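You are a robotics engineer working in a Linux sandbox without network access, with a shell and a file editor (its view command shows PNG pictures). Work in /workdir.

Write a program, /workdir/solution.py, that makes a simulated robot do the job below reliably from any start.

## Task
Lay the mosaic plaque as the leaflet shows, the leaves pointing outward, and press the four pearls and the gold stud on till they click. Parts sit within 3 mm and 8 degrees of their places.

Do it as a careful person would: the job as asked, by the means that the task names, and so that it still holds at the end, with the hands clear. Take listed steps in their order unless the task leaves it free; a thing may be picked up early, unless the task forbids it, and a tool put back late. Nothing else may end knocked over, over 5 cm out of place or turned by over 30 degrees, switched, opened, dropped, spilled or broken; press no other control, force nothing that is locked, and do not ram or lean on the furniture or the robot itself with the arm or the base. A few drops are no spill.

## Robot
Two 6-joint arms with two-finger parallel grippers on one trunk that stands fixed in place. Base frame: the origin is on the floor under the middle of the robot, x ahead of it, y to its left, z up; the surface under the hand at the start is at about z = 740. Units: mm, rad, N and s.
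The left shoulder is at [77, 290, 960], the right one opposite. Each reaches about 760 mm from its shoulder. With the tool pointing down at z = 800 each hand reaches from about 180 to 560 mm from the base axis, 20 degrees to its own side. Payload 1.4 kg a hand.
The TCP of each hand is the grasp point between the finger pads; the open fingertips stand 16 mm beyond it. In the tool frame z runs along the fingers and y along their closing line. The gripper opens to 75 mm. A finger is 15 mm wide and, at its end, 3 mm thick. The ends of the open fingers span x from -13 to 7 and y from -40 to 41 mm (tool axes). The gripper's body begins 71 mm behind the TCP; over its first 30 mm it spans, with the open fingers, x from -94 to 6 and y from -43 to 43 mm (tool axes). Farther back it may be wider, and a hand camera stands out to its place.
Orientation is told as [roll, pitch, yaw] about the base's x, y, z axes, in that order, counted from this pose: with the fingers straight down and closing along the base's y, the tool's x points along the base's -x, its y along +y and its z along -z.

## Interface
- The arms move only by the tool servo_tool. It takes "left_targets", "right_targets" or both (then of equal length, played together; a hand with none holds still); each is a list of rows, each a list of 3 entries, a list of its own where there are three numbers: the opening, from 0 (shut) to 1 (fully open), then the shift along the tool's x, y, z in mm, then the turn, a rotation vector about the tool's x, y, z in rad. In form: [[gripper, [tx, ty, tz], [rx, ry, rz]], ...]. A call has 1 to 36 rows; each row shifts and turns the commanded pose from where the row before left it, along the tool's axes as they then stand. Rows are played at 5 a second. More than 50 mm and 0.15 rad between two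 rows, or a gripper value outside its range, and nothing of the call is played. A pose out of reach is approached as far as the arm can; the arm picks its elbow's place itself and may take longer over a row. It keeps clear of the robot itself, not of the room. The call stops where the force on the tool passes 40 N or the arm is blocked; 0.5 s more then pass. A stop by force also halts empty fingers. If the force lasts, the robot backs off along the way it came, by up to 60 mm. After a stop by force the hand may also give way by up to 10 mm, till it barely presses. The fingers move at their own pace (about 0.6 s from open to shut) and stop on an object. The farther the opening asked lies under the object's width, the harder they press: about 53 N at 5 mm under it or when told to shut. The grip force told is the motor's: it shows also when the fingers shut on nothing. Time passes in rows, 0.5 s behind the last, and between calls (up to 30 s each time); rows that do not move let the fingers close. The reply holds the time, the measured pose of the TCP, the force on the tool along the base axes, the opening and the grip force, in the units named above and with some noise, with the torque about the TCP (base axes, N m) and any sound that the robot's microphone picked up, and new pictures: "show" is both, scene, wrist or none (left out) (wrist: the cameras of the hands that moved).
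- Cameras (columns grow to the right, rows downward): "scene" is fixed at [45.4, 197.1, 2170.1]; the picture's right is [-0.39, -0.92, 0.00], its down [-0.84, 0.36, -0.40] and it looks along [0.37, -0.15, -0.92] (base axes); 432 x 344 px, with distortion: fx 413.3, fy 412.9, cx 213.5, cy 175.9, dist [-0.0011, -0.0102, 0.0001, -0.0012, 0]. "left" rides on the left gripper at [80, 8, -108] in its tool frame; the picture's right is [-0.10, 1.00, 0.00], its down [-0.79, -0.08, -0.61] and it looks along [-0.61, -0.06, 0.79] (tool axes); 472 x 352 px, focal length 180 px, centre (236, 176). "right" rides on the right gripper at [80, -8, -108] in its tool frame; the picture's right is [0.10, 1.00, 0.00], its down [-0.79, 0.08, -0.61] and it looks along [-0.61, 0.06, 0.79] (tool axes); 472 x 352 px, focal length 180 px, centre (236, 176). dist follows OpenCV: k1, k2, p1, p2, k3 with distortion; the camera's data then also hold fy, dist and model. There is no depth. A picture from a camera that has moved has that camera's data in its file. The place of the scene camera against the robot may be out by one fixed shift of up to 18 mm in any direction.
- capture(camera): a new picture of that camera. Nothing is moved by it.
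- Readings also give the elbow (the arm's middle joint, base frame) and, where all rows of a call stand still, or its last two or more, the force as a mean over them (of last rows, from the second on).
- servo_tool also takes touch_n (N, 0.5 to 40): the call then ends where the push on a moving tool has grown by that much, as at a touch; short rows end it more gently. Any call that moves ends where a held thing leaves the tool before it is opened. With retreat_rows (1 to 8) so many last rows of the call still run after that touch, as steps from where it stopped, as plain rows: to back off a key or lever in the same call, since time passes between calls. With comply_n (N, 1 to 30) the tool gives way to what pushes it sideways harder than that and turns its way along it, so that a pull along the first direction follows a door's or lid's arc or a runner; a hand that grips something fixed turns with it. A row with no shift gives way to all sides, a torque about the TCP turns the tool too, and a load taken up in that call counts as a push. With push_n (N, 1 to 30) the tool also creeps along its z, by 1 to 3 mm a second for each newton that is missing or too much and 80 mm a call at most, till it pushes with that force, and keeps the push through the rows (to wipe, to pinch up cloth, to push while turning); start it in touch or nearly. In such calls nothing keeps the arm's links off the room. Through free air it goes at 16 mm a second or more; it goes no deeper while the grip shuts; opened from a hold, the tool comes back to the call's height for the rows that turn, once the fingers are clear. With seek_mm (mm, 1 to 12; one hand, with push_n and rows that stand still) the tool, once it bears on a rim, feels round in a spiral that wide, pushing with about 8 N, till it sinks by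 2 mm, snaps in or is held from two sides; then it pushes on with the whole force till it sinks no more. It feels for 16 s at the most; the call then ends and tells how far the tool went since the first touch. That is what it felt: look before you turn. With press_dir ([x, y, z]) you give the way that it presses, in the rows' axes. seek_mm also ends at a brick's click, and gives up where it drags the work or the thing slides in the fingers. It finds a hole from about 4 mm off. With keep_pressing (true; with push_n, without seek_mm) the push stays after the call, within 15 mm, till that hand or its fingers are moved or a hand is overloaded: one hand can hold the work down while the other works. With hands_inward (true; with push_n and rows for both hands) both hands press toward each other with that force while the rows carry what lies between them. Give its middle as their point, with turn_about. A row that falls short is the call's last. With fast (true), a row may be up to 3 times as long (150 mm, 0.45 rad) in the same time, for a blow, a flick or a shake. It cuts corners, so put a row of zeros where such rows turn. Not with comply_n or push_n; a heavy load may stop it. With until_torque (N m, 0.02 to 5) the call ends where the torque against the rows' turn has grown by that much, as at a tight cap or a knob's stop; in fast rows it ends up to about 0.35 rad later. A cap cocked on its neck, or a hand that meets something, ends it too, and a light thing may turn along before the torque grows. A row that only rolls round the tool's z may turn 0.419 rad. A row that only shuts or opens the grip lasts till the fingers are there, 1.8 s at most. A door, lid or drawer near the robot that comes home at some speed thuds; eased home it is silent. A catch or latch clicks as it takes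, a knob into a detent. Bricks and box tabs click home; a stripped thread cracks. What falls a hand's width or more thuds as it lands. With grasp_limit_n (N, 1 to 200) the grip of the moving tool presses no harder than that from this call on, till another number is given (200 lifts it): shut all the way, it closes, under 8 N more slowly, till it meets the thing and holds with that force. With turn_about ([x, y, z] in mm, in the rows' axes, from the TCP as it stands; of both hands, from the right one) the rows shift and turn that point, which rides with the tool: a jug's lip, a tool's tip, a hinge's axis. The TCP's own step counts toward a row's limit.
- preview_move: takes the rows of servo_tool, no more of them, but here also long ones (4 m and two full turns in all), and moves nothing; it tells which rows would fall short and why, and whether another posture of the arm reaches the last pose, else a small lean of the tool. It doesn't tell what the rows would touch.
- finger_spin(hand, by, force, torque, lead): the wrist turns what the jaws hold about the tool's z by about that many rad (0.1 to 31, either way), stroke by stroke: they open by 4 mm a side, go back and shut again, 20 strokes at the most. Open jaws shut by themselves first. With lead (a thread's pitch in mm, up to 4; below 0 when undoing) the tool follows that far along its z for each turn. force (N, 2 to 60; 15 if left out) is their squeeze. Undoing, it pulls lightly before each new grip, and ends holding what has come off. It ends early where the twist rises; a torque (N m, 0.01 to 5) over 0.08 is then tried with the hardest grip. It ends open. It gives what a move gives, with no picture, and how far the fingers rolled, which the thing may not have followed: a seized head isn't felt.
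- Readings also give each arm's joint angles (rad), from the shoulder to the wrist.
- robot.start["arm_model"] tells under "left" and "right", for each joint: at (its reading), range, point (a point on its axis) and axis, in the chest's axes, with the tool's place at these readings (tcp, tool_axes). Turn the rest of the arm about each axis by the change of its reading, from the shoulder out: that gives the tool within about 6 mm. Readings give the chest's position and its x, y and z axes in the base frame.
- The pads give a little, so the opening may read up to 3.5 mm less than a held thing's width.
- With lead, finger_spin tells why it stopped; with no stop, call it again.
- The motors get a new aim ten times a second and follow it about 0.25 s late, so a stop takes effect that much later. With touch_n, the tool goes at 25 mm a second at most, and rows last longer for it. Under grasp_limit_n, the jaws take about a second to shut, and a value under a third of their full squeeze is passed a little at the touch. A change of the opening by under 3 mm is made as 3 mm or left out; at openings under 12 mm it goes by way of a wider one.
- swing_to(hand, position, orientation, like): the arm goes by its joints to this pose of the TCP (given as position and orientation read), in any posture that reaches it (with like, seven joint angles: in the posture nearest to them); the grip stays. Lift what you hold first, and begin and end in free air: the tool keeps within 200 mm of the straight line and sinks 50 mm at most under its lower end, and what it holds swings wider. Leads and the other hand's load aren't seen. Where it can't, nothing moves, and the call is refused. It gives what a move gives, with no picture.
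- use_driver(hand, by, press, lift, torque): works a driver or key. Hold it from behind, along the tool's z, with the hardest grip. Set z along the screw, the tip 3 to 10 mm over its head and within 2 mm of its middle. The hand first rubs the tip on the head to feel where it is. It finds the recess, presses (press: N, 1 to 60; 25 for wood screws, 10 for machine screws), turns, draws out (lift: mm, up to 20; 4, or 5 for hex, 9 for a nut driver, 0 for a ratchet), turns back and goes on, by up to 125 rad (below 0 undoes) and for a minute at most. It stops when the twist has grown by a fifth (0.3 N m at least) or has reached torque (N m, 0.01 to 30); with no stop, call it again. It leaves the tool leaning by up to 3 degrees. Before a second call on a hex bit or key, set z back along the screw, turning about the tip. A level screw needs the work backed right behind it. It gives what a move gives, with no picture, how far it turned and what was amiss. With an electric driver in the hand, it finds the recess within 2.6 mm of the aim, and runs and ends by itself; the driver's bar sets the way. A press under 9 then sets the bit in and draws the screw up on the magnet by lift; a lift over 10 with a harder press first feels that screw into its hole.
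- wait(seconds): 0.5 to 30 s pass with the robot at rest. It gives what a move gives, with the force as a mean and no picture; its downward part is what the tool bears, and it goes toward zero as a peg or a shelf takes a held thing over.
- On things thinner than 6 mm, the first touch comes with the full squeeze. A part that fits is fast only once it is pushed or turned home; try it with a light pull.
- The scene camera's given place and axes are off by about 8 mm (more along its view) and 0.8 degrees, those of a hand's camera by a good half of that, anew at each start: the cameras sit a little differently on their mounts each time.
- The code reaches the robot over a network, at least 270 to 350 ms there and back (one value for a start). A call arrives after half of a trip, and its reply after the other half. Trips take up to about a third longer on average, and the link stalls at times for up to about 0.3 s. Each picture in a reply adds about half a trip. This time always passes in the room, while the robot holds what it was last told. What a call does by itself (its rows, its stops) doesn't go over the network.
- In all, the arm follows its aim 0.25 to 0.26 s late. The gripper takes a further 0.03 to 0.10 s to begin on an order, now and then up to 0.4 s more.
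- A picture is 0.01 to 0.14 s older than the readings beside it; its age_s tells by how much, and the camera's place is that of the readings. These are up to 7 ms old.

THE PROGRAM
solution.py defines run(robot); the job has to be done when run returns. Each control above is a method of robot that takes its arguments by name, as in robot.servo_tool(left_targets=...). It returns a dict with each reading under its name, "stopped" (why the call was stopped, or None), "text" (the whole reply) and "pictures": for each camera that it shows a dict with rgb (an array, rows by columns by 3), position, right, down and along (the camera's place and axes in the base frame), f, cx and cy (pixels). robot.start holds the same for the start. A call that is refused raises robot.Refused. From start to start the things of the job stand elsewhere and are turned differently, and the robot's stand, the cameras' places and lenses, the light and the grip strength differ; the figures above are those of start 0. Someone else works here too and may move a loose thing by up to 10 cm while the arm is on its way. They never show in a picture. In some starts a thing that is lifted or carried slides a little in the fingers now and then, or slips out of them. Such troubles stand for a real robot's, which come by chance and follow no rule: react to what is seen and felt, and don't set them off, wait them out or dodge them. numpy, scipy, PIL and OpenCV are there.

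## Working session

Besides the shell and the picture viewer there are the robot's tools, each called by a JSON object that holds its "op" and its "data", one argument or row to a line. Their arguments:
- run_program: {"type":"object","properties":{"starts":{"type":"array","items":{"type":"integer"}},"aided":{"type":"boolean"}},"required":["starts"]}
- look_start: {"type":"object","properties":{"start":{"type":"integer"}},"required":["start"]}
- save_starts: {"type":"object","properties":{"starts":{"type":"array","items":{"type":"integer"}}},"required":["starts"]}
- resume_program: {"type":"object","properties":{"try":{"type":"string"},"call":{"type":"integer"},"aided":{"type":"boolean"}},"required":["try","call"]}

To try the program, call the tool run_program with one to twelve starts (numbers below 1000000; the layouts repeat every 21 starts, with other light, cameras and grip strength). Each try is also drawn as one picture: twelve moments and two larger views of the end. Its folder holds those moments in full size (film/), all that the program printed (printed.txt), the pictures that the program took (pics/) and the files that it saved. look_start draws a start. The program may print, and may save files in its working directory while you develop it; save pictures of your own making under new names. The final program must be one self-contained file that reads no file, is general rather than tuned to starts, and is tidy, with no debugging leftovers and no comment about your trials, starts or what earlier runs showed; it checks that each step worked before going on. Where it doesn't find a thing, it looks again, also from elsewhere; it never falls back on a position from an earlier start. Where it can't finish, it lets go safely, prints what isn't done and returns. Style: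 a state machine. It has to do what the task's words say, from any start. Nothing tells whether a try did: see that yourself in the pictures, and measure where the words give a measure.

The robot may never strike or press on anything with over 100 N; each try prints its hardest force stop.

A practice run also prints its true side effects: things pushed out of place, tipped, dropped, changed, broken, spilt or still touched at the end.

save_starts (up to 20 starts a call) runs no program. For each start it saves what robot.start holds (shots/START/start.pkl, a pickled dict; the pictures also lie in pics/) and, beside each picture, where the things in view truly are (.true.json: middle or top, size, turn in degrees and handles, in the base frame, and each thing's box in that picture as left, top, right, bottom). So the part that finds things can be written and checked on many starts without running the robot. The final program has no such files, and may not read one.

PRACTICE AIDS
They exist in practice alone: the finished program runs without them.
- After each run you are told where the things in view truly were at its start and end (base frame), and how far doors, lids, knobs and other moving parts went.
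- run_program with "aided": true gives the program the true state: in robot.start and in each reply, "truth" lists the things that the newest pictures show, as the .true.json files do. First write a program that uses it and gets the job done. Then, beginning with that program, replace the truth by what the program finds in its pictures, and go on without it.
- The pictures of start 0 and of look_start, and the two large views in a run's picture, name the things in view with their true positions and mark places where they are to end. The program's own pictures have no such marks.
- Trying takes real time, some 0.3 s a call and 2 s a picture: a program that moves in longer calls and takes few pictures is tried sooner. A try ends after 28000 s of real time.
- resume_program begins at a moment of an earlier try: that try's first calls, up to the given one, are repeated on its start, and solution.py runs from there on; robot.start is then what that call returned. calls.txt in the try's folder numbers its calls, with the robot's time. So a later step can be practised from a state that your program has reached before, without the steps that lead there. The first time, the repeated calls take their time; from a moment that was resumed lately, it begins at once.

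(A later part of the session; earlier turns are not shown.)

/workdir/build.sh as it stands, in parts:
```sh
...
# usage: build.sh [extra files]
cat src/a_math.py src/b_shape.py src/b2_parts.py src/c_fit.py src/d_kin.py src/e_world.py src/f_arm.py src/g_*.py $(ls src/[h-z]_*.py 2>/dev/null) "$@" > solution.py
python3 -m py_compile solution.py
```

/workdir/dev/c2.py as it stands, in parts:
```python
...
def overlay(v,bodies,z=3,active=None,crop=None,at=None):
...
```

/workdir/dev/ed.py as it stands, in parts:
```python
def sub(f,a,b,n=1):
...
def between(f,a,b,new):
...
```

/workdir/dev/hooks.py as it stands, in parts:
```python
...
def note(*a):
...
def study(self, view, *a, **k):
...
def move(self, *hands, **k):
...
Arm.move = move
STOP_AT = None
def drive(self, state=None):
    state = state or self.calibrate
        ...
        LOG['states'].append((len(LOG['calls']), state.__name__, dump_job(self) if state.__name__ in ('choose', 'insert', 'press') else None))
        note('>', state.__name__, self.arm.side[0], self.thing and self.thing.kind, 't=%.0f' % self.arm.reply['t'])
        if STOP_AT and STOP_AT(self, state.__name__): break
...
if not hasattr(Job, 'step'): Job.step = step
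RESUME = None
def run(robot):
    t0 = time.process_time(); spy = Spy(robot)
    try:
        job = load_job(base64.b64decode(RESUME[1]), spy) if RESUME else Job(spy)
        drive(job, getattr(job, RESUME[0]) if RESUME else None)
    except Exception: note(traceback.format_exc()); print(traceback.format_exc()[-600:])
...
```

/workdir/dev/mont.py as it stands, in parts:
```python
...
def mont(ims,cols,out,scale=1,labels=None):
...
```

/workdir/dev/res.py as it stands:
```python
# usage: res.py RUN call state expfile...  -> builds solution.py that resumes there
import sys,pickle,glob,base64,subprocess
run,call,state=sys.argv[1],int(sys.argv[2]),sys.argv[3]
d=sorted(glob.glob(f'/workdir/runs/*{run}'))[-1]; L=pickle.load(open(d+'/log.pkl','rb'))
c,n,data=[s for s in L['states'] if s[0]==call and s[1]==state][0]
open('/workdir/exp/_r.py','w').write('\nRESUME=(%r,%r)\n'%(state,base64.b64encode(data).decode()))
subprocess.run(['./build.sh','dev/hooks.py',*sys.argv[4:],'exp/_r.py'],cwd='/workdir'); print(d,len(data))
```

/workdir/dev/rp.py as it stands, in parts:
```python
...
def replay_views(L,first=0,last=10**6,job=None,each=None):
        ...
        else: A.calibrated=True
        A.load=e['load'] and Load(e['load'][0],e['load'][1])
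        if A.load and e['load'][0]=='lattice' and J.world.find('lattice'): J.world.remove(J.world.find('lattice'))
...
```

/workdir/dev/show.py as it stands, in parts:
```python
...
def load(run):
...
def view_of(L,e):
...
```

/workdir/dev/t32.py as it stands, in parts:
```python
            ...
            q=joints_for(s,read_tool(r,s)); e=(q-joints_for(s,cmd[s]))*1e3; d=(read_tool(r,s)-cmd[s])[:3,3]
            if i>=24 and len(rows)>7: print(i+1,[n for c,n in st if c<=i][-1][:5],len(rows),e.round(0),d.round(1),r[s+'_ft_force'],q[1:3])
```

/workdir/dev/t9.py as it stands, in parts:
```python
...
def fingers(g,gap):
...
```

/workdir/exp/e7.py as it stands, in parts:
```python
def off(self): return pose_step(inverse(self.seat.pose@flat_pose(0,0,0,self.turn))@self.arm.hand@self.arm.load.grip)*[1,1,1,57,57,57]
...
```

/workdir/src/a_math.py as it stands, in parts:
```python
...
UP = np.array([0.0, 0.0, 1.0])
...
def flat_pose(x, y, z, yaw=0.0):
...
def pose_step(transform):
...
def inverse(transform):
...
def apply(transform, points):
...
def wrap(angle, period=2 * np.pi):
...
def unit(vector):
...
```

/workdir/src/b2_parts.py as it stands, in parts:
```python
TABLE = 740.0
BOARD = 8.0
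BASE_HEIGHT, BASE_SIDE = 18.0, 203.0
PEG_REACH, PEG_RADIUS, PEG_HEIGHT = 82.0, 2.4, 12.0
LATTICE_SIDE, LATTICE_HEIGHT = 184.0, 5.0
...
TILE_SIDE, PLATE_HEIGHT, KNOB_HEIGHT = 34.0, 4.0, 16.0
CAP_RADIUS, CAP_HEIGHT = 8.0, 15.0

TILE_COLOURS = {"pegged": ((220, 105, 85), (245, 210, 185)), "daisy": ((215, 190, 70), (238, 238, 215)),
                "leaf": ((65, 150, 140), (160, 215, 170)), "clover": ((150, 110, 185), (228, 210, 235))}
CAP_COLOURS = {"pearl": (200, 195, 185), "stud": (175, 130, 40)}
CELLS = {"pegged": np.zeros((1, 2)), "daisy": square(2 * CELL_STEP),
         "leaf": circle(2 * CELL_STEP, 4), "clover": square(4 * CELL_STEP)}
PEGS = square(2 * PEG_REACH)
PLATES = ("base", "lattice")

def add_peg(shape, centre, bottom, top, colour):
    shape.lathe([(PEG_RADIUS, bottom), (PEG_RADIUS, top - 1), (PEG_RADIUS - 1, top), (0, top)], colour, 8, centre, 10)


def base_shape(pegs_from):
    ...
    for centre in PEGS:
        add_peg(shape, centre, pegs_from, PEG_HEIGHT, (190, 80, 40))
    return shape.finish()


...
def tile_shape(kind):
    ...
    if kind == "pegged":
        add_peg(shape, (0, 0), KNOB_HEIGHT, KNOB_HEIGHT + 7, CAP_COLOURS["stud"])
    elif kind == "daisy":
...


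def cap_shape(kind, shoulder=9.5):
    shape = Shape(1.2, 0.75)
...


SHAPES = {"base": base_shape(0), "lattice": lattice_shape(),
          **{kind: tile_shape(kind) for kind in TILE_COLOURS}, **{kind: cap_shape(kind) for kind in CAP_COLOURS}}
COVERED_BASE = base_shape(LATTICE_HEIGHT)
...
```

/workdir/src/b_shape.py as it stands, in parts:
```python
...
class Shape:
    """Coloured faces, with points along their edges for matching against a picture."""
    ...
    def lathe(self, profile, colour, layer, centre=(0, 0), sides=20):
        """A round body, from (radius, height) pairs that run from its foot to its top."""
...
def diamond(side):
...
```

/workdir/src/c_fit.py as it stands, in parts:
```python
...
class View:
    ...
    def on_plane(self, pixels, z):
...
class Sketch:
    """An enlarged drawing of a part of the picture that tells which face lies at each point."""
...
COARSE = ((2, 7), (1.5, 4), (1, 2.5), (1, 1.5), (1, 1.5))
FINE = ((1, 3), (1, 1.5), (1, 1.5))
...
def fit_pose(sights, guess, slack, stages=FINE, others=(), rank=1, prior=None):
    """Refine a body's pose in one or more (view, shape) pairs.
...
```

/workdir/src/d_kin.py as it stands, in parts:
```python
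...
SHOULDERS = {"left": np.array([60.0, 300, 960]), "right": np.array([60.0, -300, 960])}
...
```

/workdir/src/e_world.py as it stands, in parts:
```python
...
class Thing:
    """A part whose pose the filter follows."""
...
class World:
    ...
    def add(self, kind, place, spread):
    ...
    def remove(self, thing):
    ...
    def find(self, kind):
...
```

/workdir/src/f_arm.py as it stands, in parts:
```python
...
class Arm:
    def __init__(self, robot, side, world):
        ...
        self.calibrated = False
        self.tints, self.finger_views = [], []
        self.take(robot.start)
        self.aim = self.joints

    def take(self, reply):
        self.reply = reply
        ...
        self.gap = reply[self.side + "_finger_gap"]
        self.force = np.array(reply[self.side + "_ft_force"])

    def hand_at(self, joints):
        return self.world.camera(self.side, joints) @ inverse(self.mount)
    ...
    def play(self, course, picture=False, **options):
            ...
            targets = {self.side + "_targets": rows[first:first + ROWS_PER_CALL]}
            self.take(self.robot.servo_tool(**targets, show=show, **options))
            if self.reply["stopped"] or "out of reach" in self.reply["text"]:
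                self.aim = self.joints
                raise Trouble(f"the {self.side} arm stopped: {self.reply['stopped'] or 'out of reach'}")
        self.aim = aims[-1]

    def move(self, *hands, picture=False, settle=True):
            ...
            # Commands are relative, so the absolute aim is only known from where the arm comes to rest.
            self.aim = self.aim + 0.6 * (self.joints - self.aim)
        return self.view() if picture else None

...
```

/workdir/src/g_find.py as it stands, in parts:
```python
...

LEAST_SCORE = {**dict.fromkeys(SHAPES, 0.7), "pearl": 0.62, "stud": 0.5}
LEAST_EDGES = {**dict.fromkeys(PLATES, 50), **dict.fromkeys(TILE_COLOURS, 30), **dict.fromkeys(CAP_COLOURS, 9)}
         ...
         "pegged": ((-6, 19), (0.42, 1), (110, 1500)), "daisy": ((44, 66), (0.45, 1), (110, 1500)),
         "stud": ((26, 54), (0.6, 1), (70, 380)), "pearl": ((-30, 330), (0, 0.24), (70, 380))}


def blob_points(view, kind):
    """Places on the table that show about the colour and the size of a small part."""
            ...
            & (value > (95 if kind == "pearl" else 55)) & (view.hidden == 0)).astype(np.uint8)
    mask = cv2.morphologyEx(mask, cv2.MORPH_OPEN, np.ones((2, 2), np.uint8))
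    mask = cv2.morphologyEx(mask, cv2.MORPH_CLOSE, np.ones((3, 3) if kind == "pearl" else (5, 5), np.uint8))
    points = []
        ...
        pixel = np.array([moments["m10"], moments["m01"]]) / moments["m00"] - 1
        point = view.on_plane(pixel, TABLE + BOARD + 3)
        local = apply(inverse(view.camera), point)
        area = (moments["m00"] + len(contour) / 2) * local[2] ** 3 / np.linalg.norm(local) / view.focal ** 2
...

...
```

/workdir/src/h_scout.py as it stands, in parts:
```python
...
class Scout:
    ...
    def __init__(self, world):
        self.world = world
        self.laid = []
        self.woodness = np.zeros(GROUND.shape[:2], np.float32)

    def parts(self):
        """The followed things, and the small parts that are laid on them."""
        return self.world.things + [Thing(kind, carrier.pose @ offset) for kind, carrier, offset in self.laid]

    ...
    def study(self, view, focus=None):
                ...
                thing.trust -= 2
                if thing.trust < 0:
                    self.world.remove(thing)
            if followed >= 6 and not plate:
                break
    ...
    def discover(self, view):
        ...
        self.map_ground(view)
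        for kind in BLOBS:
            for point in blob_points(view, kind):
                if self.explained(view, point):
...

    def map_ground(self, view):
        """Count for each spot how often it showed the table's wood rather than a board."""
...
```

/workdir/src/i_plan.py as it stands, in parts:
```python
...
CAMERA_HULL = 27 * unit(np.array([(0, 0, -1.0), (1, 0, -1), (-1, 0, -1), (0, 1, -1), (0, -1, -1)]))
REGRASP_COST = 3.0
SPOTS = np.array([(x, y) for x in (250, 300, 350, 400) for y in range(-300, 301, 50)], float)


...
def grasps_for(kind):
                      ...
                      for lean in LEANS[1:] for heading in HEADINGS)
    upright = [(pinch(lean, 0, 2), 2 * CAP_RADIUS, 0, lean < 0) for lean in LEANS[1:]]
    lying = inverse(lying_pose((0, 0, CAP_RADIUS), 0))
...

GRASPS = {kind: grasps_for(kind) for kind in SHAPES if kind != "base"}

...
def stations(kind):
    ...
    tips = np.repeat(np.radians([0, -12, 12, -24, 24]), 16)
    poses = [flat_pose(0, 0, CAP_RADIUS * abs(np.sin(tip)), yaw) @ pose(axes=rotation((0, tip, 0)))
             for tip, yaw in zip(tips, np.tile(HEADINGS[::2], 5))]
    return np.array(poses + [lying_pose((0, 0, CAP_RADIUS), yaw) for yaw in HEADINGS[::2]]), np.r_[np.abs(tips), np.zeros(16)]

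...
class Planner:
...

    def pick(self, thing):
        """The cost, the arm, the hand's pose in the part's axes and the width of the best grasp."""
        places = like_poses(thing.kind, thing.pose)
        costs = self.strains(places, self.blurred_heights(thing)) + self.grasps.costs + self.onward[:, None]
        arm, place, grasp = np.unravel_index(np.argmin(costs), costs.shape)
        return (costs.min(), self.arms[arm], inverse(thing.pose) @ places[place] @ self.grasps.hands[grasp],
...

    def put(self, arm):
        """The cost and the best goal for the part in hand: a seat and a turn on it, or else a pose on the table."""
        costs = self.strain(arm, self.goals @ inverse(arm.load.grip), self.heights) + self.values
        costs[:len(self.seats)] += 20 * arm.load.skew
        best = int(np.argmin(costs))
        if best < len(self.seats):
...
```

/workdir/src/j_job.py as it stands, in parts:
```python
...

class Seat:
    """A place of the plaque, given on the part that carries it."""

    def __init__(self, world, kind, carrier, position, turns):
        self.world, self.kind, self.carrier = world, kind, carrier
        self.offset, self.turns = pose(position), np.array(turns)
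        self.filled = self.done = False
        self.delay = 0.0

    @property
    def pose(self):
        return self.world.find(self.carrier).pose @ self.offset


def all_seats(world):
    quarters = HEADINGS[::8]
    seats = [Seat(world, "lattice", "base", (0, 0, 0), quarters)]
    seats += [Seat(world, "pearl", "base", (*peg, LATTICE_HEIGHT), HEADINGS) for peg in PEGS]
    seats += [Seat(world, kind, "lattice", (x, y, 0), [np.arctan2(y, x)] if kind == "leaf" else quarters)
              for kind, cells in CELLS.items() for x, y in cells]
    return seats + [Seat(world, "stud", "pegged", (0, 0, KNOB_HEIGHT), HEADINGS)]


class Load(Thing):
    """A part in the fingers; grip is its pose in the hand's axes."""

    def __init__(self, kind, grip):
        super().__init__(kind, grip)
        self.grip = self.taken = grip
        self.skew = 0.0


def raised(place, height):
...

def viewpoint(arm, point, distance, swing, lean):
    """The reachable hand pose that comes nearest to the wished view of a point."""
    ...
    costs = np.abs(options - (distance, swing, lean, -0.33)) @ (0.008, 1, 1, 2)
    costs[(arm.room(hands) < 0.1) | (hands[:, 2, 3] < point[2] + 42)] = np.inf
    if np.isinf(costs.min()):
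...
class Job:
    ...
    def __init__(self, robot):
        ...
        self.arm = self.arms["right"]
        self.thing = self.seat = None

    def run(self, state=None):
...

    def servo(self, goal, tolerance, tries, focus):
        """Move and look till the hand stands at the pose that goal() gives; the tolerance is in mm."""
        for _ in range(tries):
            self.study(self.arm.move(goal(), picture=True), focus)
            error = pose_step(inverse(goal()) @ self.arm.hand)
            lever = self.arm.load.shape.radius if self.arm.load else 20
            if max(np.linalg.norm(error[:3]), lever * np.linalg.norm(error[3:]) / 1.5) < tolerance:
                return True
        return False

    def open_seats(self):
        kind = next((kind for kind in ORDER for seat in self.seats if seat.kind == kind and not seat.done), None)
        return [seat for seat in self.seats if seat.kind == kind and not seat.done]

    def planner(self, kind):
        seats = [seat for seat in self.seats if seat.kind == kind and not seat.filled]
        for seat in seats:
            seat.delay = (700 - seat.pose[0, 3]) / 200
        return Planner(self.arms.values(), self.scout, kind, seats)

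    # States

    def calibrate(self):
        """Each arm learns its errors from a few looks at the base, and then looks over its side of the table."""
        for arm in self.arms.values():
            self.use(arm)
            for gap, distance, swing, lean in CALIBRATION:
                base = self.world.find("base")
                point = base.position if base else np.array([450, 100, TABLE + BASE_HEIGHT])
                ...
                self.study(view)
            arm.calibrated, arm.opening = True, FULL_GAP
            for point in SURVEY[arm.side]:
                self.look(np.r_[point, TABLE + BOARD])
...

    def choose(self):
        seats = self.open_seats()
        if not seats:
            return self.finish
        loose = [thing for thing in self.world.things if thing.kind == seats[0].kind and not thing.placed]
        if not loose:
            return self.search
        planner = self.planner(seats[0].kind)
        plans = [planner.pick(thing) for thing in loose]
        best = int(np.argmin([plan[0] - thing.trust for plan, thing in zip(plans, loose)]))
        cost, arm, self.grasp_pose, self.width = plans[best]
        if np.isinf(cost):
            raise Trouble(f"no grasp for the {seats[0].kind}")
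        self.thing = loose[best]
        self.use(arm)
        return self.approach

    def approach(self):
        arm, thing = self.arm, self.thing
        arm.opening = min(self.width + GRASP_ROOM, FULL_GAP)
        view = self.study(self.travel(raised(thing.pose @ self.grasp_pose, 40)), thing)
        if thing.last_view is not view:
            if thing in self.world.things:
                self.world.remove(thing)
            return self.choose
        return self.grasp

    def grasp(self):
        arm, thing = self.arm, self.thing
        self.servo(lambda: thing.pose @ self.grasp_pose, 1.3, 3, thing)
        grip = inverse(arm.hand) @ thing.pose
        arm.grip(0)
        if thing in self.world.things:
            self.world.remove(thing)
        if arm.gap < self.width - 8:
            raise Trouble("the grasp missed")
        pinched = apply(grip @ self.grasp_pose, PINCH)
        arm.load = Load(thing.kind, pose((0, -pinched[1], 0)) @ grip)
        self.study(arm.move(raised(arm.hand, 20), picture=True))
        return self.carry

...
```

```bash
cd /workdir && cat > dev/p1.py <<'EOF'
from ed import *
# caps
sub('b2_parts.py','CAP_RADIUS, CAP_HEIGHT = 8.0, 15.0','CAP_RADII, CAP_SHOULDER, CAP_HEIGHT = {"pearl": 8.0, "stud": 9.6}, 10.0, 15.2')
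between('b2_parts.py','def cap_shape','SHAPES = ','''def cap_shape(kind):
    shape, radius = Shape(1.2, 0.75), CAP_RADII[kind]
    dome = [(radius * np.cos(a), CAP_SHOULDER + (CAP_HEIGHT - CAP_SHOULDER) * np.sin(a) ** 1.7)
            for a in np.radians([0, 25, 45, 67, 90])]
    shape.lathe([(0, 0), (radius, 0)] + dome, CAP_COLOURS[kind], 9, sides=24)
    return shape.finish()


''')
sub('b2_parts.py','''def add_peg(shape, centre, bottom, top, colour):
    shape.lathe([(PEG_RADIUS, bottom), (PEG_RADIUS, top - 1), (PEG_RADIUS - 1, top), (0, top)], colour, 8, centre, 10)''',
'''def add_peg(shape, centre, bottom, top, colour):
    shape.lathe([(PEG_RADIUS, bottom), (PEG_RADIUS, top - 1), (PEG_RADIUS - 1, top), (0, top)], colour, 8, centre, 10)''')
between('i_plan.py','    upright = [(pinch(lean, 0, 2)','GRASPS = ','''    radius = CAP_RADII[kind]
    lying = inverse(lying_pose((0, 0, radius), 0))
    entries = []
    for floor, cost in ((2, 0), (5.5, 1.5)):
        entries += [(pinch(lean, 0, floor), 2 * radius, 0, cost + (lean < 0)) for lean in LEANS[1:]]
        entries += [(lying @ pinch(lean, heading, floor, (-2, 0)), 2 * radius + 3 * abs(np.sin(2 * heading)), 1,
                     cost + 3 * abs(wrap(heading, np.pi))) for lean in LEANS for heading in HEADINGS[::2]]
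    return Grasps(entries)


''')
sub('i_plan.py','CAP_RADIUS * abs','CAP_RADII[kind] * abs'); sub('i_plan.py','(0, 0, CAP_RADIUS), yaw','(0, 0, CAP_RADII[kind]), yaw')
# arm
sub('f_arm.py','''        self.force = np.array(reply[self.side + "_ft_force"])
''','''        self.force = np.array(reply[self.side + "_ft_force"])
        self.heard += " " + str(reply.get("heard", ""))
''')
sub('f_arm.py','''        self.tints, self.finger_views = [], []
''','''        self.tints, self.finger_views = [], []
        self.heard = ""
''')
sub('f_arm.py','''            self.take(self.robot.servo_tool(**targets, show=show, **options))
''','''            try:
                self.take(self.robot.servo_tool(**targets, show=show, **options))
            except self.robot.Refused as refusal:
                raise Trouble(f"the {self.side} arm refused a move: {refusal}")
''')
# scout: leads
sub('h_scout.py','''        self.laid = []
''','''        self.laid = []
        self.leads = []
''')
sub('h_scout.py','''                if thing.trust < 0:
                    self.world.remove(thing)
''','''                if thing.trust < 0:
                    self.forget(thing)
''')
between('h_scout.py','        for kind in BLOBS:\n','    def map_ground','''        lattice, base = self.world.find("lattice"), self.world.find("base")
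        for kind in BLOBS:
            for point in blob_points(view, kind, base, lattice):
                if not self.explained(view, point) and not self.identify(view, kind, point):
                    self.add_lead(kind, point)

    def identify(self, view, kind, point):
        others = self.surroundings(view, Thing(kind, pose(point)))
        fit = (cap_fit if kind in CAP_COLOURS else tile_fit)(view, kind, point, others)
        found = Thing(kind, fit.pose)
        if (fit.score < LEAST_SCORE[kind] + 0.08 or fit.count < 1.5 * LEAST_EDGES[kind]
                or share_shown(view, found) < 0.9 or distance_to(view, found) > 310):
            return False
        turn = 0.5 if kind in CAP_COLOURS else 0.2
        return self.adopt(view, kind, fit.pose, (8, 8, 8, turn, turn, 0.2))

    def adopt(self, view, kind, place, spread, guess=None):
        thing = self.world.add(kind, place, spread)
        thing.trust = 0
        if not self.follow(view, thing, guess):
            self.world.remove(thing)
        return thing in self.world.things

    def add_lead(self, kind, point):
        """Remember a place that is worth a closer look if a part of this kind is missing."""
        if np.all(point[:2] > GROUND[50, 50]) and np.all(point[:2] < GROUND[-40, -30]):
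            self.leads.append((kind, point))

    def forget(self, thing):
        if thing in self.world.things:
            self.world.remove(thing)
            self.add_lead(thing.kind, middle_of(thing))

    def explained(self, view, point):
        """Whether a known small part stands on the line of sight to the point."""
        sight = unit(point - view.camera[:3, 3])
        return any(np.linalg.norm(np.cross(middle_of(part) - view.camera[:3, 3], sight)) < 0.75 * part.shape.radius
                   for part in self.parts() + [view.arm.load] * bool(view.arm.load) if part.kind not in PLATES)

''')
sub('g_find.py','def blob_points(view, kind):','def blob_points(view, kind, base, lattice):')
sub('g_find.py','''    mask = cv2.morphologyEx(mask, cv2.MORPH_OPEN, np.ones((2, 2), np.uint8))
''','''    if lattice and kind == "pearl":
        sketch = Sketch(view, [(lattice.shape, lattice.pose, 1)], np.zeros(2), view.size)
        bars = cv2.resize(sketch.image, view.size, interpolation=cv2.INTER_NEAREST)
        mask[cv2.dilate(bars, np.ones((3, 3), np.uint8)) > 0] = 0
    mask = cv2.morphologyEx(mask, cv2.MORPH_OPEN, np.ones((2, 2), np.uint8))
''')
sub('g_find.py','''        point = view.on_plane(pixel, TABLE + BOARD + 3)
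''','''        point = view.on_plane(pixel, TABLE + BASE_HEIGHT + 8)
        if not base or np.abs(apply(inverse(base.pose), point)[:2]).max() > BASE_SIDE / 2:
            point = view.on_plane(pixel, TABLE + BOARD + 3)
''')
sub('g_find.py','"stud": ((26, 54), (0.6, 1), (70, 380))','"stud": ((26, 54), (0.6, 1), (100, 520))')
between('j_job.py','class Seat:','class Load','''class Seat:
    """A place of the plaque, given on the plate that carries it."""

    def __init__(self, kind, carrier, position, turns):
        self.kind, self.carrier = kind, carrier
        self.offset, self.turns = pose(position), np.array(turns)
        self.done = False


def all_seats():
    quarters = HEADINGS[::8]
    seats = [Seat("lattice", "base", (0, 0, 0), quarters)]
    seats += [Seat("pearl", "base", (*peg, LATTICE_HEIGHT), HEADINGS) for peg in PEGS]
    seats += [Seat(kind, "lattice", (x, y, 0), [np.arctan2(y, x)] if kind == "leaf" else quarters)
              for kind, cells in CELLS.items() for x, y in cells]
    return seats + [Seat("stud", "lattice", (0, 0, KNOB_HEIGHT), HEADINGS)]


''') if 0 else None
sub('j_job.py','Seat(world, "stud", "pegged"','Seat(world, "stud", "lattice"')
sub('j_job.py','self.filled = self.done = False','self.done = False')
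sub('j_job.py','if seat.kind == kind and not seat.filled]','if seat.kind == kind and not seat.done]')
between('j_job.py','    def choose(self):','def run(robot)','''    def choose(self):
        """Pick the part for the next step, and the hand and the grasp for it."""
        seats = self.open_seats()
        if not seats:
            return self.inspect
        self.kind = seats[0].kind
        loose = self.loose()
        if not loose:
            return self.search
        planner = self.planner(self.kind)
        plans = [planner.pick(thing) for thing in loose]
        best = int(np.argmin([plan[0] - thing.trust for plan, thing in zip(plans, loose)]))
        cost, arm, self.grasp_pose, self.width = plans[best]
        self.thing = loose[best]
        if np.isinf(cost):
            self.scout.forget(self.thing)
            raise Trouble(f"no grasp for the {self.kind}")
        self.use(arm)
        return self.approach

    def search(self):
        """Look closer at what might have been the missing part, then all over the table from new angles."""
        leads = np.array([point for kind, point in self.scout.leads if kind == self.kind]).reshape(-1, 3)
        self.searches += 1
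        if self.searches > SEARCH_LOOKS:
            return self.finish
        if len(leads) and self.searches % 3:
            near = np.linalg.norm(leads[:, None] - leads, axis=2) < 30
            point, distance = leads[near[np.argmax(near.sum(1))]].mean(0), 185
        else:
            self.sweeps += 1
            points = SEARCH_POINTS[np.argsort(SEARCH_POINTS[:, 1] * (-1 if self.kind in ("lattice", "pearl") else 1))]
            point, distance = np.r_[points[self.sweeps % len(points)], TABLE + BOARD], 300 if self.kind == "lattice" else 225
        self.use(self.nearest_arm(point))
        self.arm.opening = FULL_GAP
        self.look(point, distance, (0, 0.5, -0.5)[self.searches % 3])
        self.scout.leads = [lead for lead in self.scout.leads if np.linalg.norm(lead[1] - point) > 30]
        return self.choose

    def approach(self):
        """Look at the part from just above its grasp."""
        arm, thing, planned = self.arm, self.thing, self.thing.pose
        arm.opening = min(self.width + GRASP_ROOM, FULL_GAP)
        view = self.study(self.travel(raised(thing.pose @ self.grasp_pose, 40)), thing)
        if thing.last_view is not view:
            self.scout.forget(thing)
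            return self.choose
        change = pose_step(inverse(planned) @ thing.pose)
        return self.choose if np.linalg.norm(change[:3]) > 8 or np.linalg.norm(change[3:]) > 0.2 else self.grasp

    def grasp(self):
        arm, thing = self.arm, self.thing
        if not self.servo(lambda: thing.pose @ self.grasp_pose, 1.6, 3, thing) > -4:
            raise Trouble(f"the hand does not get to the {self.kind}")
        grip = inverse(arm.hand) @ thing.pose
        self.scout.forget(thing)
        arm.grip(0)
        if arm.gap < self.width - 8:
            raise Trouble(f"the grasp missed the {self.kind}")
        pinched = apply(grip @ self.grasp_pose, PINCH)
        arm.load = Load(thing.kind, pose((0, -pinched[1], 0)) @ grip, arm.gap)
        self.scout.leads = self.scout.leads[:-1]
        self.study(arm.move(raised(arm.hand, 20), picture=True))
        return self.carry

    def carry(self):
        """Take the part over its seat, or to a free spot if it needs another grasp first."""
        arm = self.arm
        cost, self.seat, goal = self.planner(self.kind).put(arm)
        if self.seat is None:
            self.station = goal
            return self.set_down
        self.turn, carrier = goal, self.world.find(self.seat.carrier)
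        view = self.study(self.travel(self.seated(RIMS[self.kind] + 16)))
        return self.insert if carrier.last_view is view else self.find_plaque

    def find_plaque(self):
        carrier = self.world.find(self.seat.carrier)
        for swing in (0, 0.6, -0.6):
            view = self.look(carrier.position, 300, swing)
            if carrier.last_view is view or self.scout.relocate(view, carrier):
                return self.carry
        raise Trouble("the plaque is not to be seen")

    def insert(self):
        """Lower the part with a light, trembling hand, again and again till it sinks below the rim that could stop it."""
        arm, rim, carrier = self.arm, RIMS[self.kind], self.world.find(self.seat.carrier)
        floor = 3.0 if self.kind == "lattice" else 1.0
        for attempt in range(INSERT_TRIES):
            self.servo(lambda: self.seated(rim + 5), 1.6, 2, carrier)
            self.lower(attempt, rim, floor)
            for plate in self.stack():
                self.world.loosen(plate, (0.7, 0.7, 0, 0, 0, 0.005))
            if self.load_offset()[2] < (rim + floor) / 2:
                return self.press if self.kind in CAP_COLOURS else self.release
        raise Trouble(f"the {self.kind} does not go in")

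    def lower(self, attempt, rim, floor):
        arm = self.arm
        arm.glide((arm.joints_for(self.seated(rim + 1)), 3), (arm.bearing(self.seated(floor), -UP), 12))

    def press(self):
        """Push the cap straight down, harder and harder, till it is heard to snap."""
        arm = self.arm
        arm.heard = ""
        for force in PRESS_FORCES:
            arm.glide((arm.bearing(self.seated(), -force * UP), 4), tremble=0.3)
            if "snap" in arm.heard:
                break
        arm.glide((arm.bearing(self.seated(), -3 * UP), 5), tremble=0)
        if "snap" not in arm.heard or "pop" in arm.heard:
            raise Trouble(f"the {self.kind} did not click on")
        return self.release

    def release(self):
        """Let go, and look whether the part sits in its place."""
        arm, seat, carrier = self.arm, self.seat, self.world.find(self.seat.carrier)
        offset = seat.offset @ flat_pose(0, 0, 0, self.turn)
        self.let_go()
        if self.kind == "lattice":
            carrier.shape = COVERED_BASE
            lattice = self.world.add("lattice", carrier.pose @ offset, (1.5, 1.5, 3, 0.03, 0.03, 0.02))
        else:
            self.scout.laid.append((self.kind, carrier, offset))
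        view = self.study(arm.move(raised(arm.hand, 45), picture=True))
        if self.kind == "lattice":
            error = pose_step(inverse(carrier.pose @ offset) @ lattice.pose)
            seat.done = lattice.placed = lattice.last_view is view and np.abs(error * (1, 1, 1, 80, 80, 80)).max() < 2.5
        else:
            seat.done = True
            self.check_seat(view, seat)
        self.searches = 0
        return self.choose

    def check_seat(self, view, seat):
        pass

    def let_go(self):
        self.arm.grip(self.arm.gap + GRASP_ROOM)
        self.arm.load = None

    def set_down(self):
        """Put the part on the table, to grasp it anew."""
        arm = self.arm
        hand = self.station @ inverse(arm.load.grip)
        self.study(self.travel(raised(hand, 12)))
        hand = self.station @ inverse(arm.load.grip)
        arm.glide((arm.bearing(hand, -2 * UP), 8))
        place = arm.hand @ arm.load.grip
        self.let_go()
        self.scout.add_lead(self.kind, place[:3, 3] + 6 * UP)
        self.study(arm.move(raised(arm.hand, 45), picture=True))
        return self.choose

    def recover(self):
        return None

    def inspect(self):
        return self.finish

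    def finish(self):
        return None


''')
between('j_job.py','    def servo(self','    def open_seats','''    def servo(self, goal, tolerance, tries, focus):
        """Move and look till the hand stands at the pose that goal() gives; tells by how many mm it is within the tolerance."""
        for _ in range(tries):
            self.study(self.arm.move(goal(), picture=True), focus)
            error = pose_step(inverse(goal()) @ self.arm.hand)
            lever = self.arm.load.shape.radius if self.arm.load else 20
            spare = tolerance - max(np.linalg.norm(error[:3]), lever * np.linalg.norm(error[3:]) / 1.5)
            if spare > 0:
                break
        return spare

    def seated(self, height=0.0):
        """The hand's pose at which its load is this far above the seat."""
        return self.seat.pose @ flat_pose(0, 0, height, self.turn) @ inverse(self.arm.load.grip)

    def load_offset(self):
        return pose_step(inverse(self.seat.pose @ flat_pose(0, 0, 0, self.turn)) @ self.arm.hand @ self.arm.load.grip)

    def loose(self):
        return [thing for thing in self.world.things if thing.kind == self.kind and not thing.placed]

    def stack(self):
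        return [thing for thing in self.world.things if thing.placed or thing.kind == "base"]

    def nearest_arm(self, point):
        return min(self.arms.values(), key=lambda arm: np.linalg.norm(point - SHOULDERS[arm.side]) - 80 * (arm is self.arm))

''')
sub('j_job.py','''    def __init__(self, kind, grip):
        super().__init__(kind, grip)
        self.grip = self.taken = grip
''','''    def __init__(self, kind, grip, width):
        super().__init__(kind, grip)
        self.grip = self.taken = grip
        self.width = width
''')
sub('j_job.py','''        self.thing = self.seat = None
''','''        self.kind = self.thing = self.seat = None
        self.searches = self.sweeps = 0
''')
sub('j_job.py','''

class Seat:''','''SEARCH_POINTS = np.array([(x, y) for y in (-400, -240, -80, 90, 260, 430, 560) for x in (290, 460, 630)], float)
SEARCH_LOOKS = 70
# How far above its seat a part stops if it misses the hole or the pegs.
RIMS = {"lattice": PEG_HEIGHT, **dict.fromkeys(TILE_COLOURS, LATTICE_HEIGHT), **dict.fromkeys(CAP_COLOURS, 7.0)}
INSERT_TRIES = 8
PRESS_FORCES = (12, 16, 20, 23)


class Seat:''')
sub('/workdir/dev/rp.py',"Load(e['load'][0],e['load'][1])","Load(e['load'][0],e['load'][1],0)")
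sub('/workdir/dev/hooks.py',"self.thing and self.thing.kind,","getattr(self, 'kind', None),")
sub('/workdir/dev/hooks.py',"STOP_AT = None\n","""def off(self): return (self.load_offset() * [1, 1, 1, 57, 57, 57]).round(1)
_lower = Job.lower
def lower(self, attempt, *a):
    h = off(self); _lower(self, attempt, *a); note('lower', attempt, h, off(self), self.arm.force)
Job.lower = lower
STOP_AT = None
""")
sub('/workdir/dev/hooks.py',"        drive(job, getattr","        FIX(job)\n        drive(job, getattr")
sub('/workdir/dev/hooks.py',"RESUME = None\n","RESUME = None\ndef FIX(job): pass\n")
EOF
cd dev; python3 p1.py; cd ..; cat > exp/e9.py <<'EOF'

def FIX(job):
    job.searches=job.sweeps=0; job.scout.leads=[]
    for a in job.arms.values(): a.heard=''
STOP_AT=lambda J,s: s=='choose' and J.open_seats()[0].kind=='leaf'
EOF
python3 dev/res.py 015_start0 37 choose exp/e9.py
```

```text
/workdir/runs/015_start0 253965
```

{"op": "resume_program", "data": {
  "try": "015_start0",
  "call": 37
}}

```text
start 0: the program ran to its end; ended at 362 s after 46 calls; force stops 0; side effects: none; picture: runs/017_start0/film.png
truly, at the start (base frame, mm): plaque base middle [494.0, 46.0, 755.0], turned -89.0 degrees; mosaic lattice middle [595.0, 290.0, 762.0], turned -90.0 degrees; daisy tile middle [419.0, -119.0, 754.0], turned 130.0 degrees; daisy tile middle [461.0, -283.0, 756.0], turned 0.0 degrees; daisy tile middle [704.0, -292.0, 753.0], turned 47.0 degrees; daisy tile middle [593.0, -151.0, 756.0], turned -7.0 degrees; leaf tile middle [286.0, -273.0, 748.0], turned 44.0 degrees; leaf tile middle [527.0, -349.0, 756.0], turned -92.0 degrees; leaf tile middle [593.0, -283.0, 756.0], turned -85.0 degrees; leaf tile middle [659.0, -217.0, 756.0],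 turned -95.0 degrees; clover tile middle [461.0, -217.0, 756.0], turned -84.0 degrees; clover tile middle [403.0, -364.0, 748.0], turned -62.0 degrees; clover tile middle [693.0, -106.0, 753.0], turned 46.0 degrees; clover tile middle [664.0, -390.0, 755.0], turned 114.0 degrees; pegged tile middle [527.0, -283.0, 760.0], turned -91.0 degrees; corner pearl middle [478.0, 376.0, 755.0], turned 25.0 degrees
truly, at the end (base frame, mm): plaque base middle [494.0, 46.0, 755.0], turned -89.0 degrees; mosaic lattice middle [494.0, 46.0, 760.0], turned -89.0 degrees; daisy tile middle [419.0, -119.0, 754.0], turned 130.0 degrees; daisy tile middle [461.0, -283.0, 756.0], turned 0.0 degrees; daisy tile middle [704.0, -292.0, 753.0], turned 47.0 degrees; daisy tile middle [593.0, -151.0, 756.0], turned -7.0 degrees; leaf tile middle [286.0, -273.0, 748.0], turned 44.0 degrees; leaf tile middle [527.0, -349.0, 756.0], turned -92.0 degrees; leaf tile middle [593.0, -283.0, 756.0], turned -85.0 degrees; leaf tile middle [659.0, -217.0, 756.0], turned -95.0 degrees; clover tile middle [461.0, -217.0, 756.0], turned -84.0 degrees; clover tile middle [403.0, -364.0, 748.0], turned -62.0 degrees; clover tile middle [693.0, -106.0, 753.0], turned 46.0 degrees; clover tile middle [664.0, -390.0, 755.0], turned 114.0 degrees; pegged tile middle [527.0, -283.0, 760.0], turned -91.0 degrees; corner pearl middle [575.0, 129.0, 771.0], turned -6.0 degrees
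calls 46 views 30 cpu 13
```

```bash
cd /workdir && cat > dev/n.sh <<'EOF'
#!/bin/sh
# compact notes of a run: n.sh RUN [from] [to]
f=$(ls -d /workdir/runs/*$1 | tail -1)/notes.txt
grep -v "  load" $f | awk -v a=${2:-0} -v b=${3:-99999} '($1+0>=a && $1+0<=b) || $1 !~ /^[0-9]+$/' | sed -E 's/ +/ /g; s/\[ /[/g; s/ t=[0-9]+//' | awk '$2==">"{ if ($3=="choose") printf "\n%s %s:", $1, $5; else printf " %s%s%s", substr($3,1,6), $4=="l"?"<":">", $1; next} {printf " {%s}", $0}' | cut -c1-${W:-700}; echo
EOF
chmod +x dev/n.sh; dev/n.sh 017_start0
```

```text
0 None: approa<0 grasp<1 carry<4 find_p<5 carry<6 insert<7 {9 lower 0 [0.8 0.7 12.3 -0. -0. -0.2] [-0.7 0.5 7.2 -0. 0.1 -0.2] [1.2 -0.6 4.2]} {11 lower 1 [0. 0.2 12.1 -0.1 0.2 -0.4] [0.9 0.5 1.8 0. -0.3 0. ] [-0.9 0.3 1.3]} press<11 {12 ! heard: snap} releas<13
15 pearl: approa<15 grasp<16 carry<21 insert<22 {24 lower 0 [-0.4 -0.1 11.2 -0.1 -0. 0.2] [0.7 0.5 1.9 -0.2 -0.1 0.1] [-1.7 2. 2.1]} press<24 {25 ! heard: snap} releas<26
28 pearl: approa<28
29 pearl: approa<29 grasp<30 carry<33 insert<34 {37 lower 0 [-0.1 0.4 7.9 -0.2 0.3 0.2] [1.5 0.2 1.4 0.1 -0.1 0.1] [-1.1 1. 0.4]} press<37 {38 ! heard: snap} releas<39
41 pearl: search<41
42 pearl: approa<42 grasp<43 {46 TROUBLE the hand does not get to the pearl} recove<46
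```

```bash
cd /workdir/dev && sed -i 's/if i>=24 and len(rows)>7/if (i>=24 or L["start"]["t"]>0) and len(rows)>7/' t32.py && python3 t32.py 017_start0 | tail -17; python3 show.py 017_start0 5,42,43,44,45,46 1.1
```

```text
28 relea 13 [ 3. -1. -2.  3. -3.  2.] [0.9 0.6 1.2] [1.3, -1.8, -0.2] [ 0.9  -0.44]
29 appro 27 [ 3. -1.  2.  4. -5.  1.] [-1.6  0.5 -0.1] [-0.1, 0.4, -1.0] [0.5  0.37]
30 appro 13 [-0. -2.  8. -4. -5. -1.] [-1.7 -1.1 -1.3] [-1.2, -0.2, -0.5] [0.62 0.19]
31 grasp 12 [ 2.  2. -1. -0. -5.  2.] [-0.1 -0.1 -0.8] [0.1, -1.6, 0.2] [0.71 0.21]
33 grasp 11 [ 2.  1.  3. -2. -3. -2.] [-0.9 -0.  -1.1] [-0.1, -0.4, -0.6] [0.67 0.2 ]
34 carry 26 [ 1. -3.  4. -2. -1.  2.] [-0.2  0.4  0.3] [0.0, -0.5, -0.1] [ 1.12 -0.75]
35 inser 11 [ 3. -2. -4.  9. -5.  1.] [-0.4  0.8  2. ] [0.0, -0.3, 0.0] [ 1.19 -0.84]
36 inser 11 [ 3.  7. -5.  0. -4.  7.] [ 0.4  1.1 -2.6] [-1.0, 0.6, -0.5] [ 1.17 -0.78]
37 inser 20 [  1.   2. -23.   6.  -1.   3.] [ 4.7 -0.9  5. ] [-1.1, 1.0, 0.4] [ 1.17 -0.76]
38 press 9 [  -0. -105.  -35.  -31.    5.    6.] [ 39.4 -12.3  61.9] [-2.1, 1.3, 15.4] [ 1.16 -0.72]
39 press 10 [  3. -23. -10. -13.  -3.   1.] [10.2 -2.2 15.1] [-2.9, 1.1, 4.0] [ 1.16 -0.73]
41 relea 13 [ -0.  -8.  21. -15.  -1.  -1.] [-0.6 -0.1 -1.5] [13.8, -4.1, 0.2] [ 1.13 -0.84]
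42 searc 25 [ 1.  9. -5.  0. -6.  2.] [ 0.1 -0.7 -2.9] [0.3, -0.7, -0.3] [ 1.05 -0.72]
43 appro 12 [ 1.  7. -7.  3. -3. -0.] [ 0.2  0.2 -1.4] [0.9, -0.8, -0.4] [ 1.04 -0.63]
44 grasp 13 [ 0.  2. -1. -8. -3.  3.] [ 1.6 -0.  -1.2] [-4.3, -1.0, 0.8] [ 1.28 -0.9 ]
45 grasp 11 [  1.  13. -22.  10.  -6.   4.] [ 0.9 -0.1 -0.9] [-1.8, -0.2, 0.7] [ 1.31 -0.96]
46 grasp 11 [ -2.  15. -29.  11.  -7.  -3.] [ 2.4 -1.7 -0.3] [-1.6, -0.7, 1.2] [ 1.31 -0.96]
```

View /workdir/v/a.png

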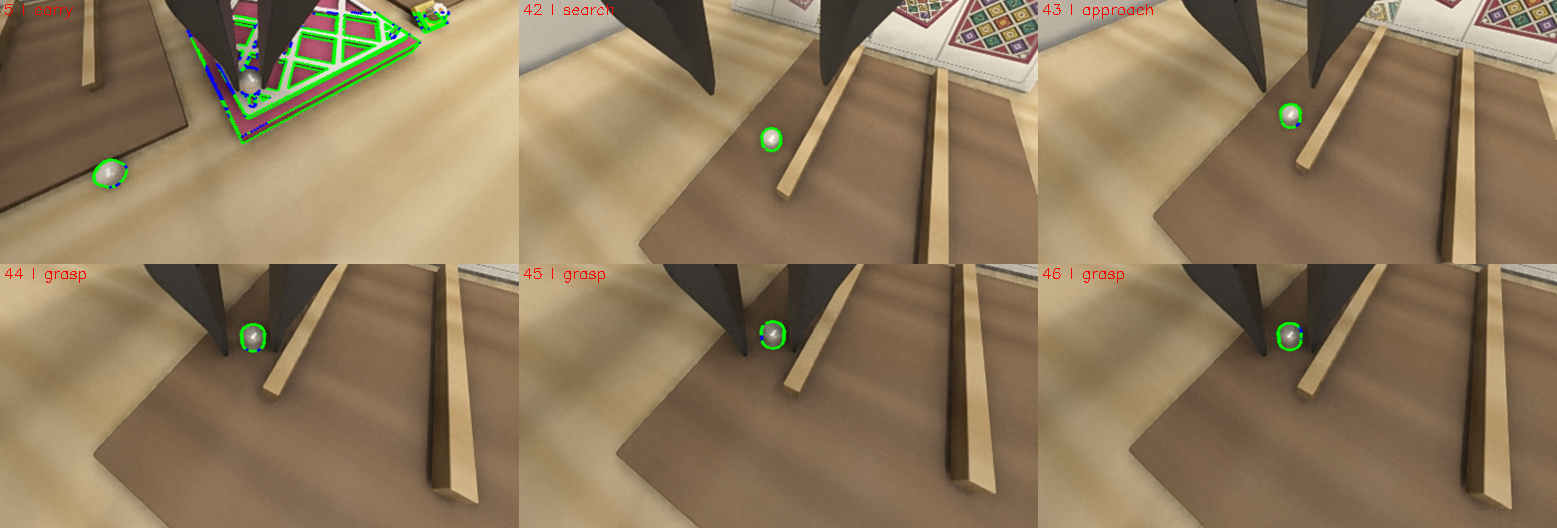

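```bash
cd /workdir/dev && cat > t33.py <<'EOF'
from show import *
L=load('017_start0'); ims=[]
for e in L['views']:
    if e['call'] in (5,22,34):
        v=view_of(L,e); B=[(COVERED_BASE if k=='base' else SHAPES[k],P,1) for k,P,_ in e['parts'] if k in PLATES]+[(SHAPES[e['load'][0]],v.hand@e['load'][1],2)]
        at=apply(v.hand,[8,0,18]); ims+= [overlay(v,B,5,crop=520,at=at)]
        if e['call']==5: ims+=[overlay(v,[],5,crop=520,at=at)]
        for i in (0,1):
            f=fit_pose([(v,B[i][0])],B[i][1],(1,1,1,.01,.01,.01),FINE,B[:i]+B[i+1:]); print(e['call'],i,f.score,f.count)
mont(ims,4,'v/a.png',.77)
EOF
python3 t33.py
```

```text
5 0 0.6826347305389222 228
5 1 0.9714285714285714 408
22 0 0.9343434343434344 185
22 1 0.9511111111111111 428
34 0 0.8703703703703703 188
34 1 0.9512195121951219 429
```

View /workdir/v/a.png

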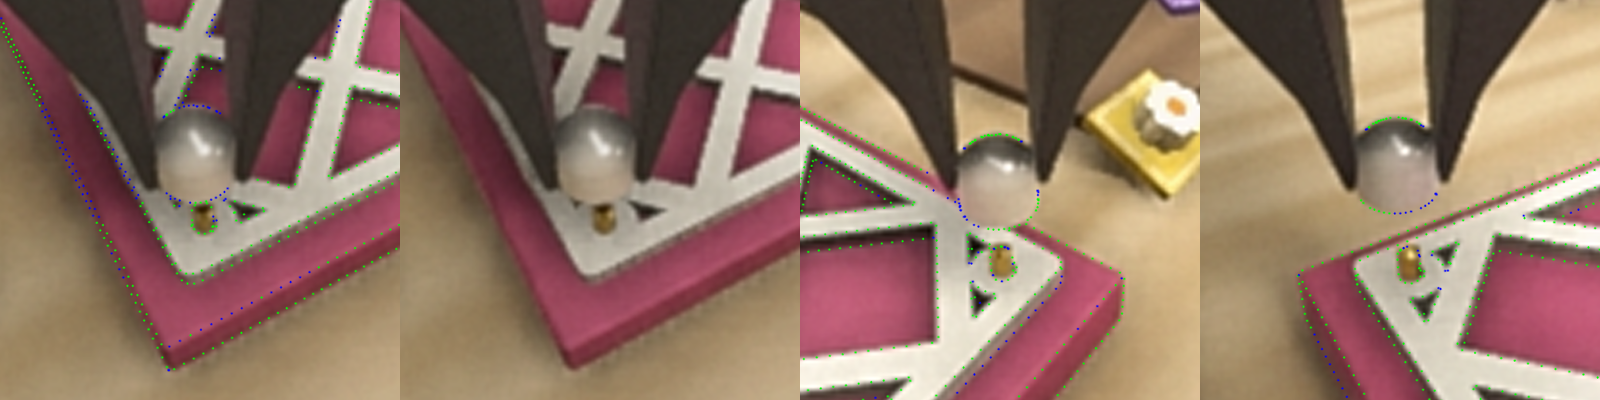

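```bash
cd /workdir && cat > dev/p1.py <<'EOF'
from ed import *
sub('b2_parts.py','def add_peg(shape, centre, bottom, top, colour):','def add_peg(shape, centre, bottom, top):')
sub('b2_parts.py','''    shape.lathe([(PEG_RADIUS, bottom), (PEG_RADIUS, top - 1), (PEG_RADIUS - 1, top), (0, top)], colour, 8, centre, 10)''',
'''    profile = [(PEG_RADIUS, bottom), (PEG_RADIUS, top - 1), (PEG_RADIUS - 1, top), (0, top)]
    shape.lathe(profile, CAP_COLOURS["stud"], 8, centre, 10)''')
sub('b2_parts.py',', PEG_HEIGHT, (190, 80, 40))',', PEG_HEIGHT)'); sub('b2_parts.py','KNOB_HEIGHT + 7, CAP_COLOURS["stud"])','KNOB_HEIGHT + 7)')
sub('g_find.py','"pearl": 0.62, "stud": 0.5}','"base": 0.55, "pearl": 0.62, "stud": 0.55}')
sub('f_arm.py','''        self.aim = self.joints

    def take''','''        self.aim, self.aim_doubt = self.joints, 0.8

    def take''')
sub('f_arm.py','''                self.aim = self.joints
                raise''','''                self.aim, self.aim_doubt = self.joints, 0.8
                raise''')
sub('f_arm.py','''            self.aim = self.aim + 0.6 * (self.joints - self.aim)
''','''            self.aim = self.aim + self.aim_doubt * (self.joints - self.aim)
            self.aim_doubt = max(self.aim_doubt - 0.3, 0.4)
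''')
sub('j_job.py','''def viewpoint(arm, point, distance, swing, lean):''','''def viewpoint(arm, point, distance, swing, lean, stretched=False):''')
sub('j_job.py','''    costs[(arm.room(hands) < 0.1) |''','''    if stretched:
        costs += 8 * (arm.world.rough_joints(arm.side, hands @ arm.mount)[:, 2] + 1)
    costs[(arm.room(hands) < (0.03 if stretched else 0.1)) |''')
sub('j_job.py','''            arm.calibrated, arm.opening = True, FULL_GAP
''','''            arm.opening = FULL_GAP
            self.study(self.travel(viewpoint(arm, point, 260, 0, 0.1, stretched=True)))
            arm.calibrated = True
''')
sub('i_plan.py','''    def pick(self, thing):
        """The cost, the arm, the hand's pose in the part's axes and the width of the best grasp."""
''','''    def pick(self, thing, whim):
        """The cost, the arm, the hand's pose in the part's axes and the width of the best grasp.

        With a whim above 0 the costs are blurred by that much, so that a failed grasp is not simply repeated.
        """
''')
sub('i_plan.py','''        arm, place, grasp = np.unravel_index''','''        costs += whim * RANDOM.random(costs.shape)
        arm, place, grasp = np.unravel_index''')
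sub('i_plan.py','REGRASP_COST = 3.0\n','REGRASP_COST = 3.0\nRANDOM = np.random.default_rng(0)\n')
sub('i_plan.py','''    def put(self, arm):''','''    def put(self, arm, anew):''')
sub('i_plan.py','''20 * arm.load.skew
''','''20 * arm.load.skew + 100 * anew
''')
sub('j_job.py','planner.pick(thing) for','planner.pick(thing, 5 * self.failures) for')
sub('j_job.py','''.put(arm)
''','''.put(arm, arm.load.failures > 1)
        if np.isinf(cost):
            raise Trouble(f"no place for the {self.kind}")
''')
sub('j_job.py','''        self.skew = 0.0
''','''        self.skew = 0.0
        self.failures = 0
''')
sub('j_job.py','self.searches = self.sweeps = 0','self.searches = self.sweeps = self.failures = self.inspections = 0')
sub('j_job.py','''        self.searches = 0
        return self.choose

    def check_seat(self, view, seat):
        pass
''','''        self.searches = 0
        self.failures = 0 if seat.done else self.failures + 1
        return self.choose if self.failures < MOST_FAILURES else self.finish
''')
sub('j_job.py','INSERT_TRIES = 8\n','INSERT_TRIES = 5\nMOST_FAILURES = 12\n')
sub('j_job.py','''            self.scout.laid.append((self.kind, carrier, offset))
''','''            self.scout.laid[seat] = offset
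''')
sub('j_job.py','''            seat.done = True
            self.check_seat(view, seat)
''','''            seat.done = True
            if self.kind in TILE_COLOURS and self.scout.sits(view, seat) is False:
                self.reopen(seat)
''')
sub('j_job.py','''    def let_go(self):''','''    def reopen(self, seat):
        seat.done = False
        del self.scout.laid[seat]
        self.scout.add_lead(seat.kind, seat.pose[:3, 3] + 8 * UP)

    def let_go(self):''')
sub('h_scout.py','self.laid = []','self.laid = {}')
sub('h_scout.py','''[Thing(kind, carrier.pose @ offset) for kind, carrier, offset in self.laid]''','''[Thing(seat.kind, place) for seat, place in self.laid_poses().items()]

    def laid_poses(self):
        return {seat: self.world.find(seat.carrier).pose @ offset for seat, offset in self.laid.items()}

    def sits(self, view, seat):
        """Whether the picture shows a laid tile flat in its cell; None if it does not show the place well."""
        tile, offset = Thing(seat.kind, self.laid_poses()[seat]), self.laid.pop(seat)
        others = self.surroundings(view, tile)
        self.laid[seat] = offset
        if self.world.find(seat.carrier).last_view is not view or share_shown(view, tile) < 0.5:
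            return None
        fit = fit_pose([(view, tile.shape)], tile.pose, (0.7, 0.7, 3, 0.1, 0.1, 0.05), COARSE[1:], others)
        tile.fit = fit
        corners = apply(inverse(tile.pose) @ fit.pose, np.c_[diamond(TILE_SIDE), np.zeros(4)])
        return bool(fit.score > 0.55 and corners[:, 2].max() < 3)''')
between('j_job.py','    def recover(self):','def run(robot)','''    def recover(self):
        """Rise from whatever went wrong, and go on with the part if it is still in the fingers."""
        arm = self.arm
        self.failures += 1
        if self.failures >= MOST_FAILURES:
            return self.finish
        if arm.load and abs(arm.gap - arm.load.width) > 6 + 8 * (arm.load.skew > 0):
            self.scout.add_lead(self.kind, apply(arm.hand, PINCH) * (1, 1, 0) + (TABLE + BOARD) * UP)
            arm.load = None
        if not arm.load:
            arm.grip(max(arm.gap + GRASP_ROOM, 30))
        if arm.hand[2, 3] < TABLE + 90:
            self.study(arm.move(self.above(30), picture=True))
        if not arm.load:
            return self.choose
        arm.load.failures += 1
        return self.carry

    def above(self, height):
        """A hand pose over the present one, drawn back if the arm is near the end of its reach."""
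        arm = self.arm
        hands = np.array([arm.from_polar(arm.polar(arm.hand) + (0, shift, height, 0, 0, 0)) for shift in (0, -8, 8, -16, 16, -30)])
        return hands[np.argmax(arm.room(hands) > 0.02)]

    def inspect(self):
        """Look the finished plaque over, and do again what has come undone."""
        self.inspections += 1
        lattice, verdicts = self.world.find("lattice"), {seat: [] for seat in self.seats if seat.kind in TILE_COLOURS}
        self.arm.opening = FULL_GAP
        for swing in (-0.4, 0.4):
            view = self.look(lattice.position, 200, swing)
            for seat, found in verdicts.items():
                found.append(self.scout.sits(view, seat))
        undone = [seat for seat, found in verdicts.items() if False in found and True not in found and seat.kind != "pegged"]
        if not undone or self.inspections > 3:
            return self.finish
        for seat in undone:
            self.reopen(seat)
        return self.choose

    def finish(self):
        """Let go of what is still held, take the hand away, and tell what is not done."""
        arm = self.arm
        try:
            if arm.load:
                arm.play(arm.course(raised(arm.hand, TABLE - self.lowest(arm.hand)), pace=5), touch_n=8)
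        except Trouble:
            pass
        try:
            if arm.load:
                self.let_go()
            self.travel(PARKING[arm.side], picture=False, settle=False)
        except Trouble as trouble:
            print(trouble)
        missing = [seat.kind for seat in self.seats if not seat.done]
        print("Not laid: " + ", ".join(missing) if missing else "The plaque is laid.")


''')
sub('/workdir/dev/hooks.py',"STOP_AT = None\n","""_sits = Scout.sits
def sits(self, view, seat):
    r = _sits(self, view, seat)
    if r is not None:
        f = LAST[0]; note('sits', seat.kind[:2], r, '%.2f' % f.score, (pose_step(inverse(self.laid_poses()[seat]) @ f.pose) * [1, 1, 1, 57, 57, 57]).round(1))
    return r
Scout.sits = sits
LAST = [None]; _fit_pose = fit_pose
def fit_pose(*a, **k):
    LAST[0] = _fit_pose(*a, **k); return LAST[0]
STOP_AT = None
""")
sub('h_scout.py',"        tile.fit = fit\n","")
EOF
cd dev; python3 p1.py; cd ..; ./build.sh dev/hooks.py
```

```text
(no output)
```

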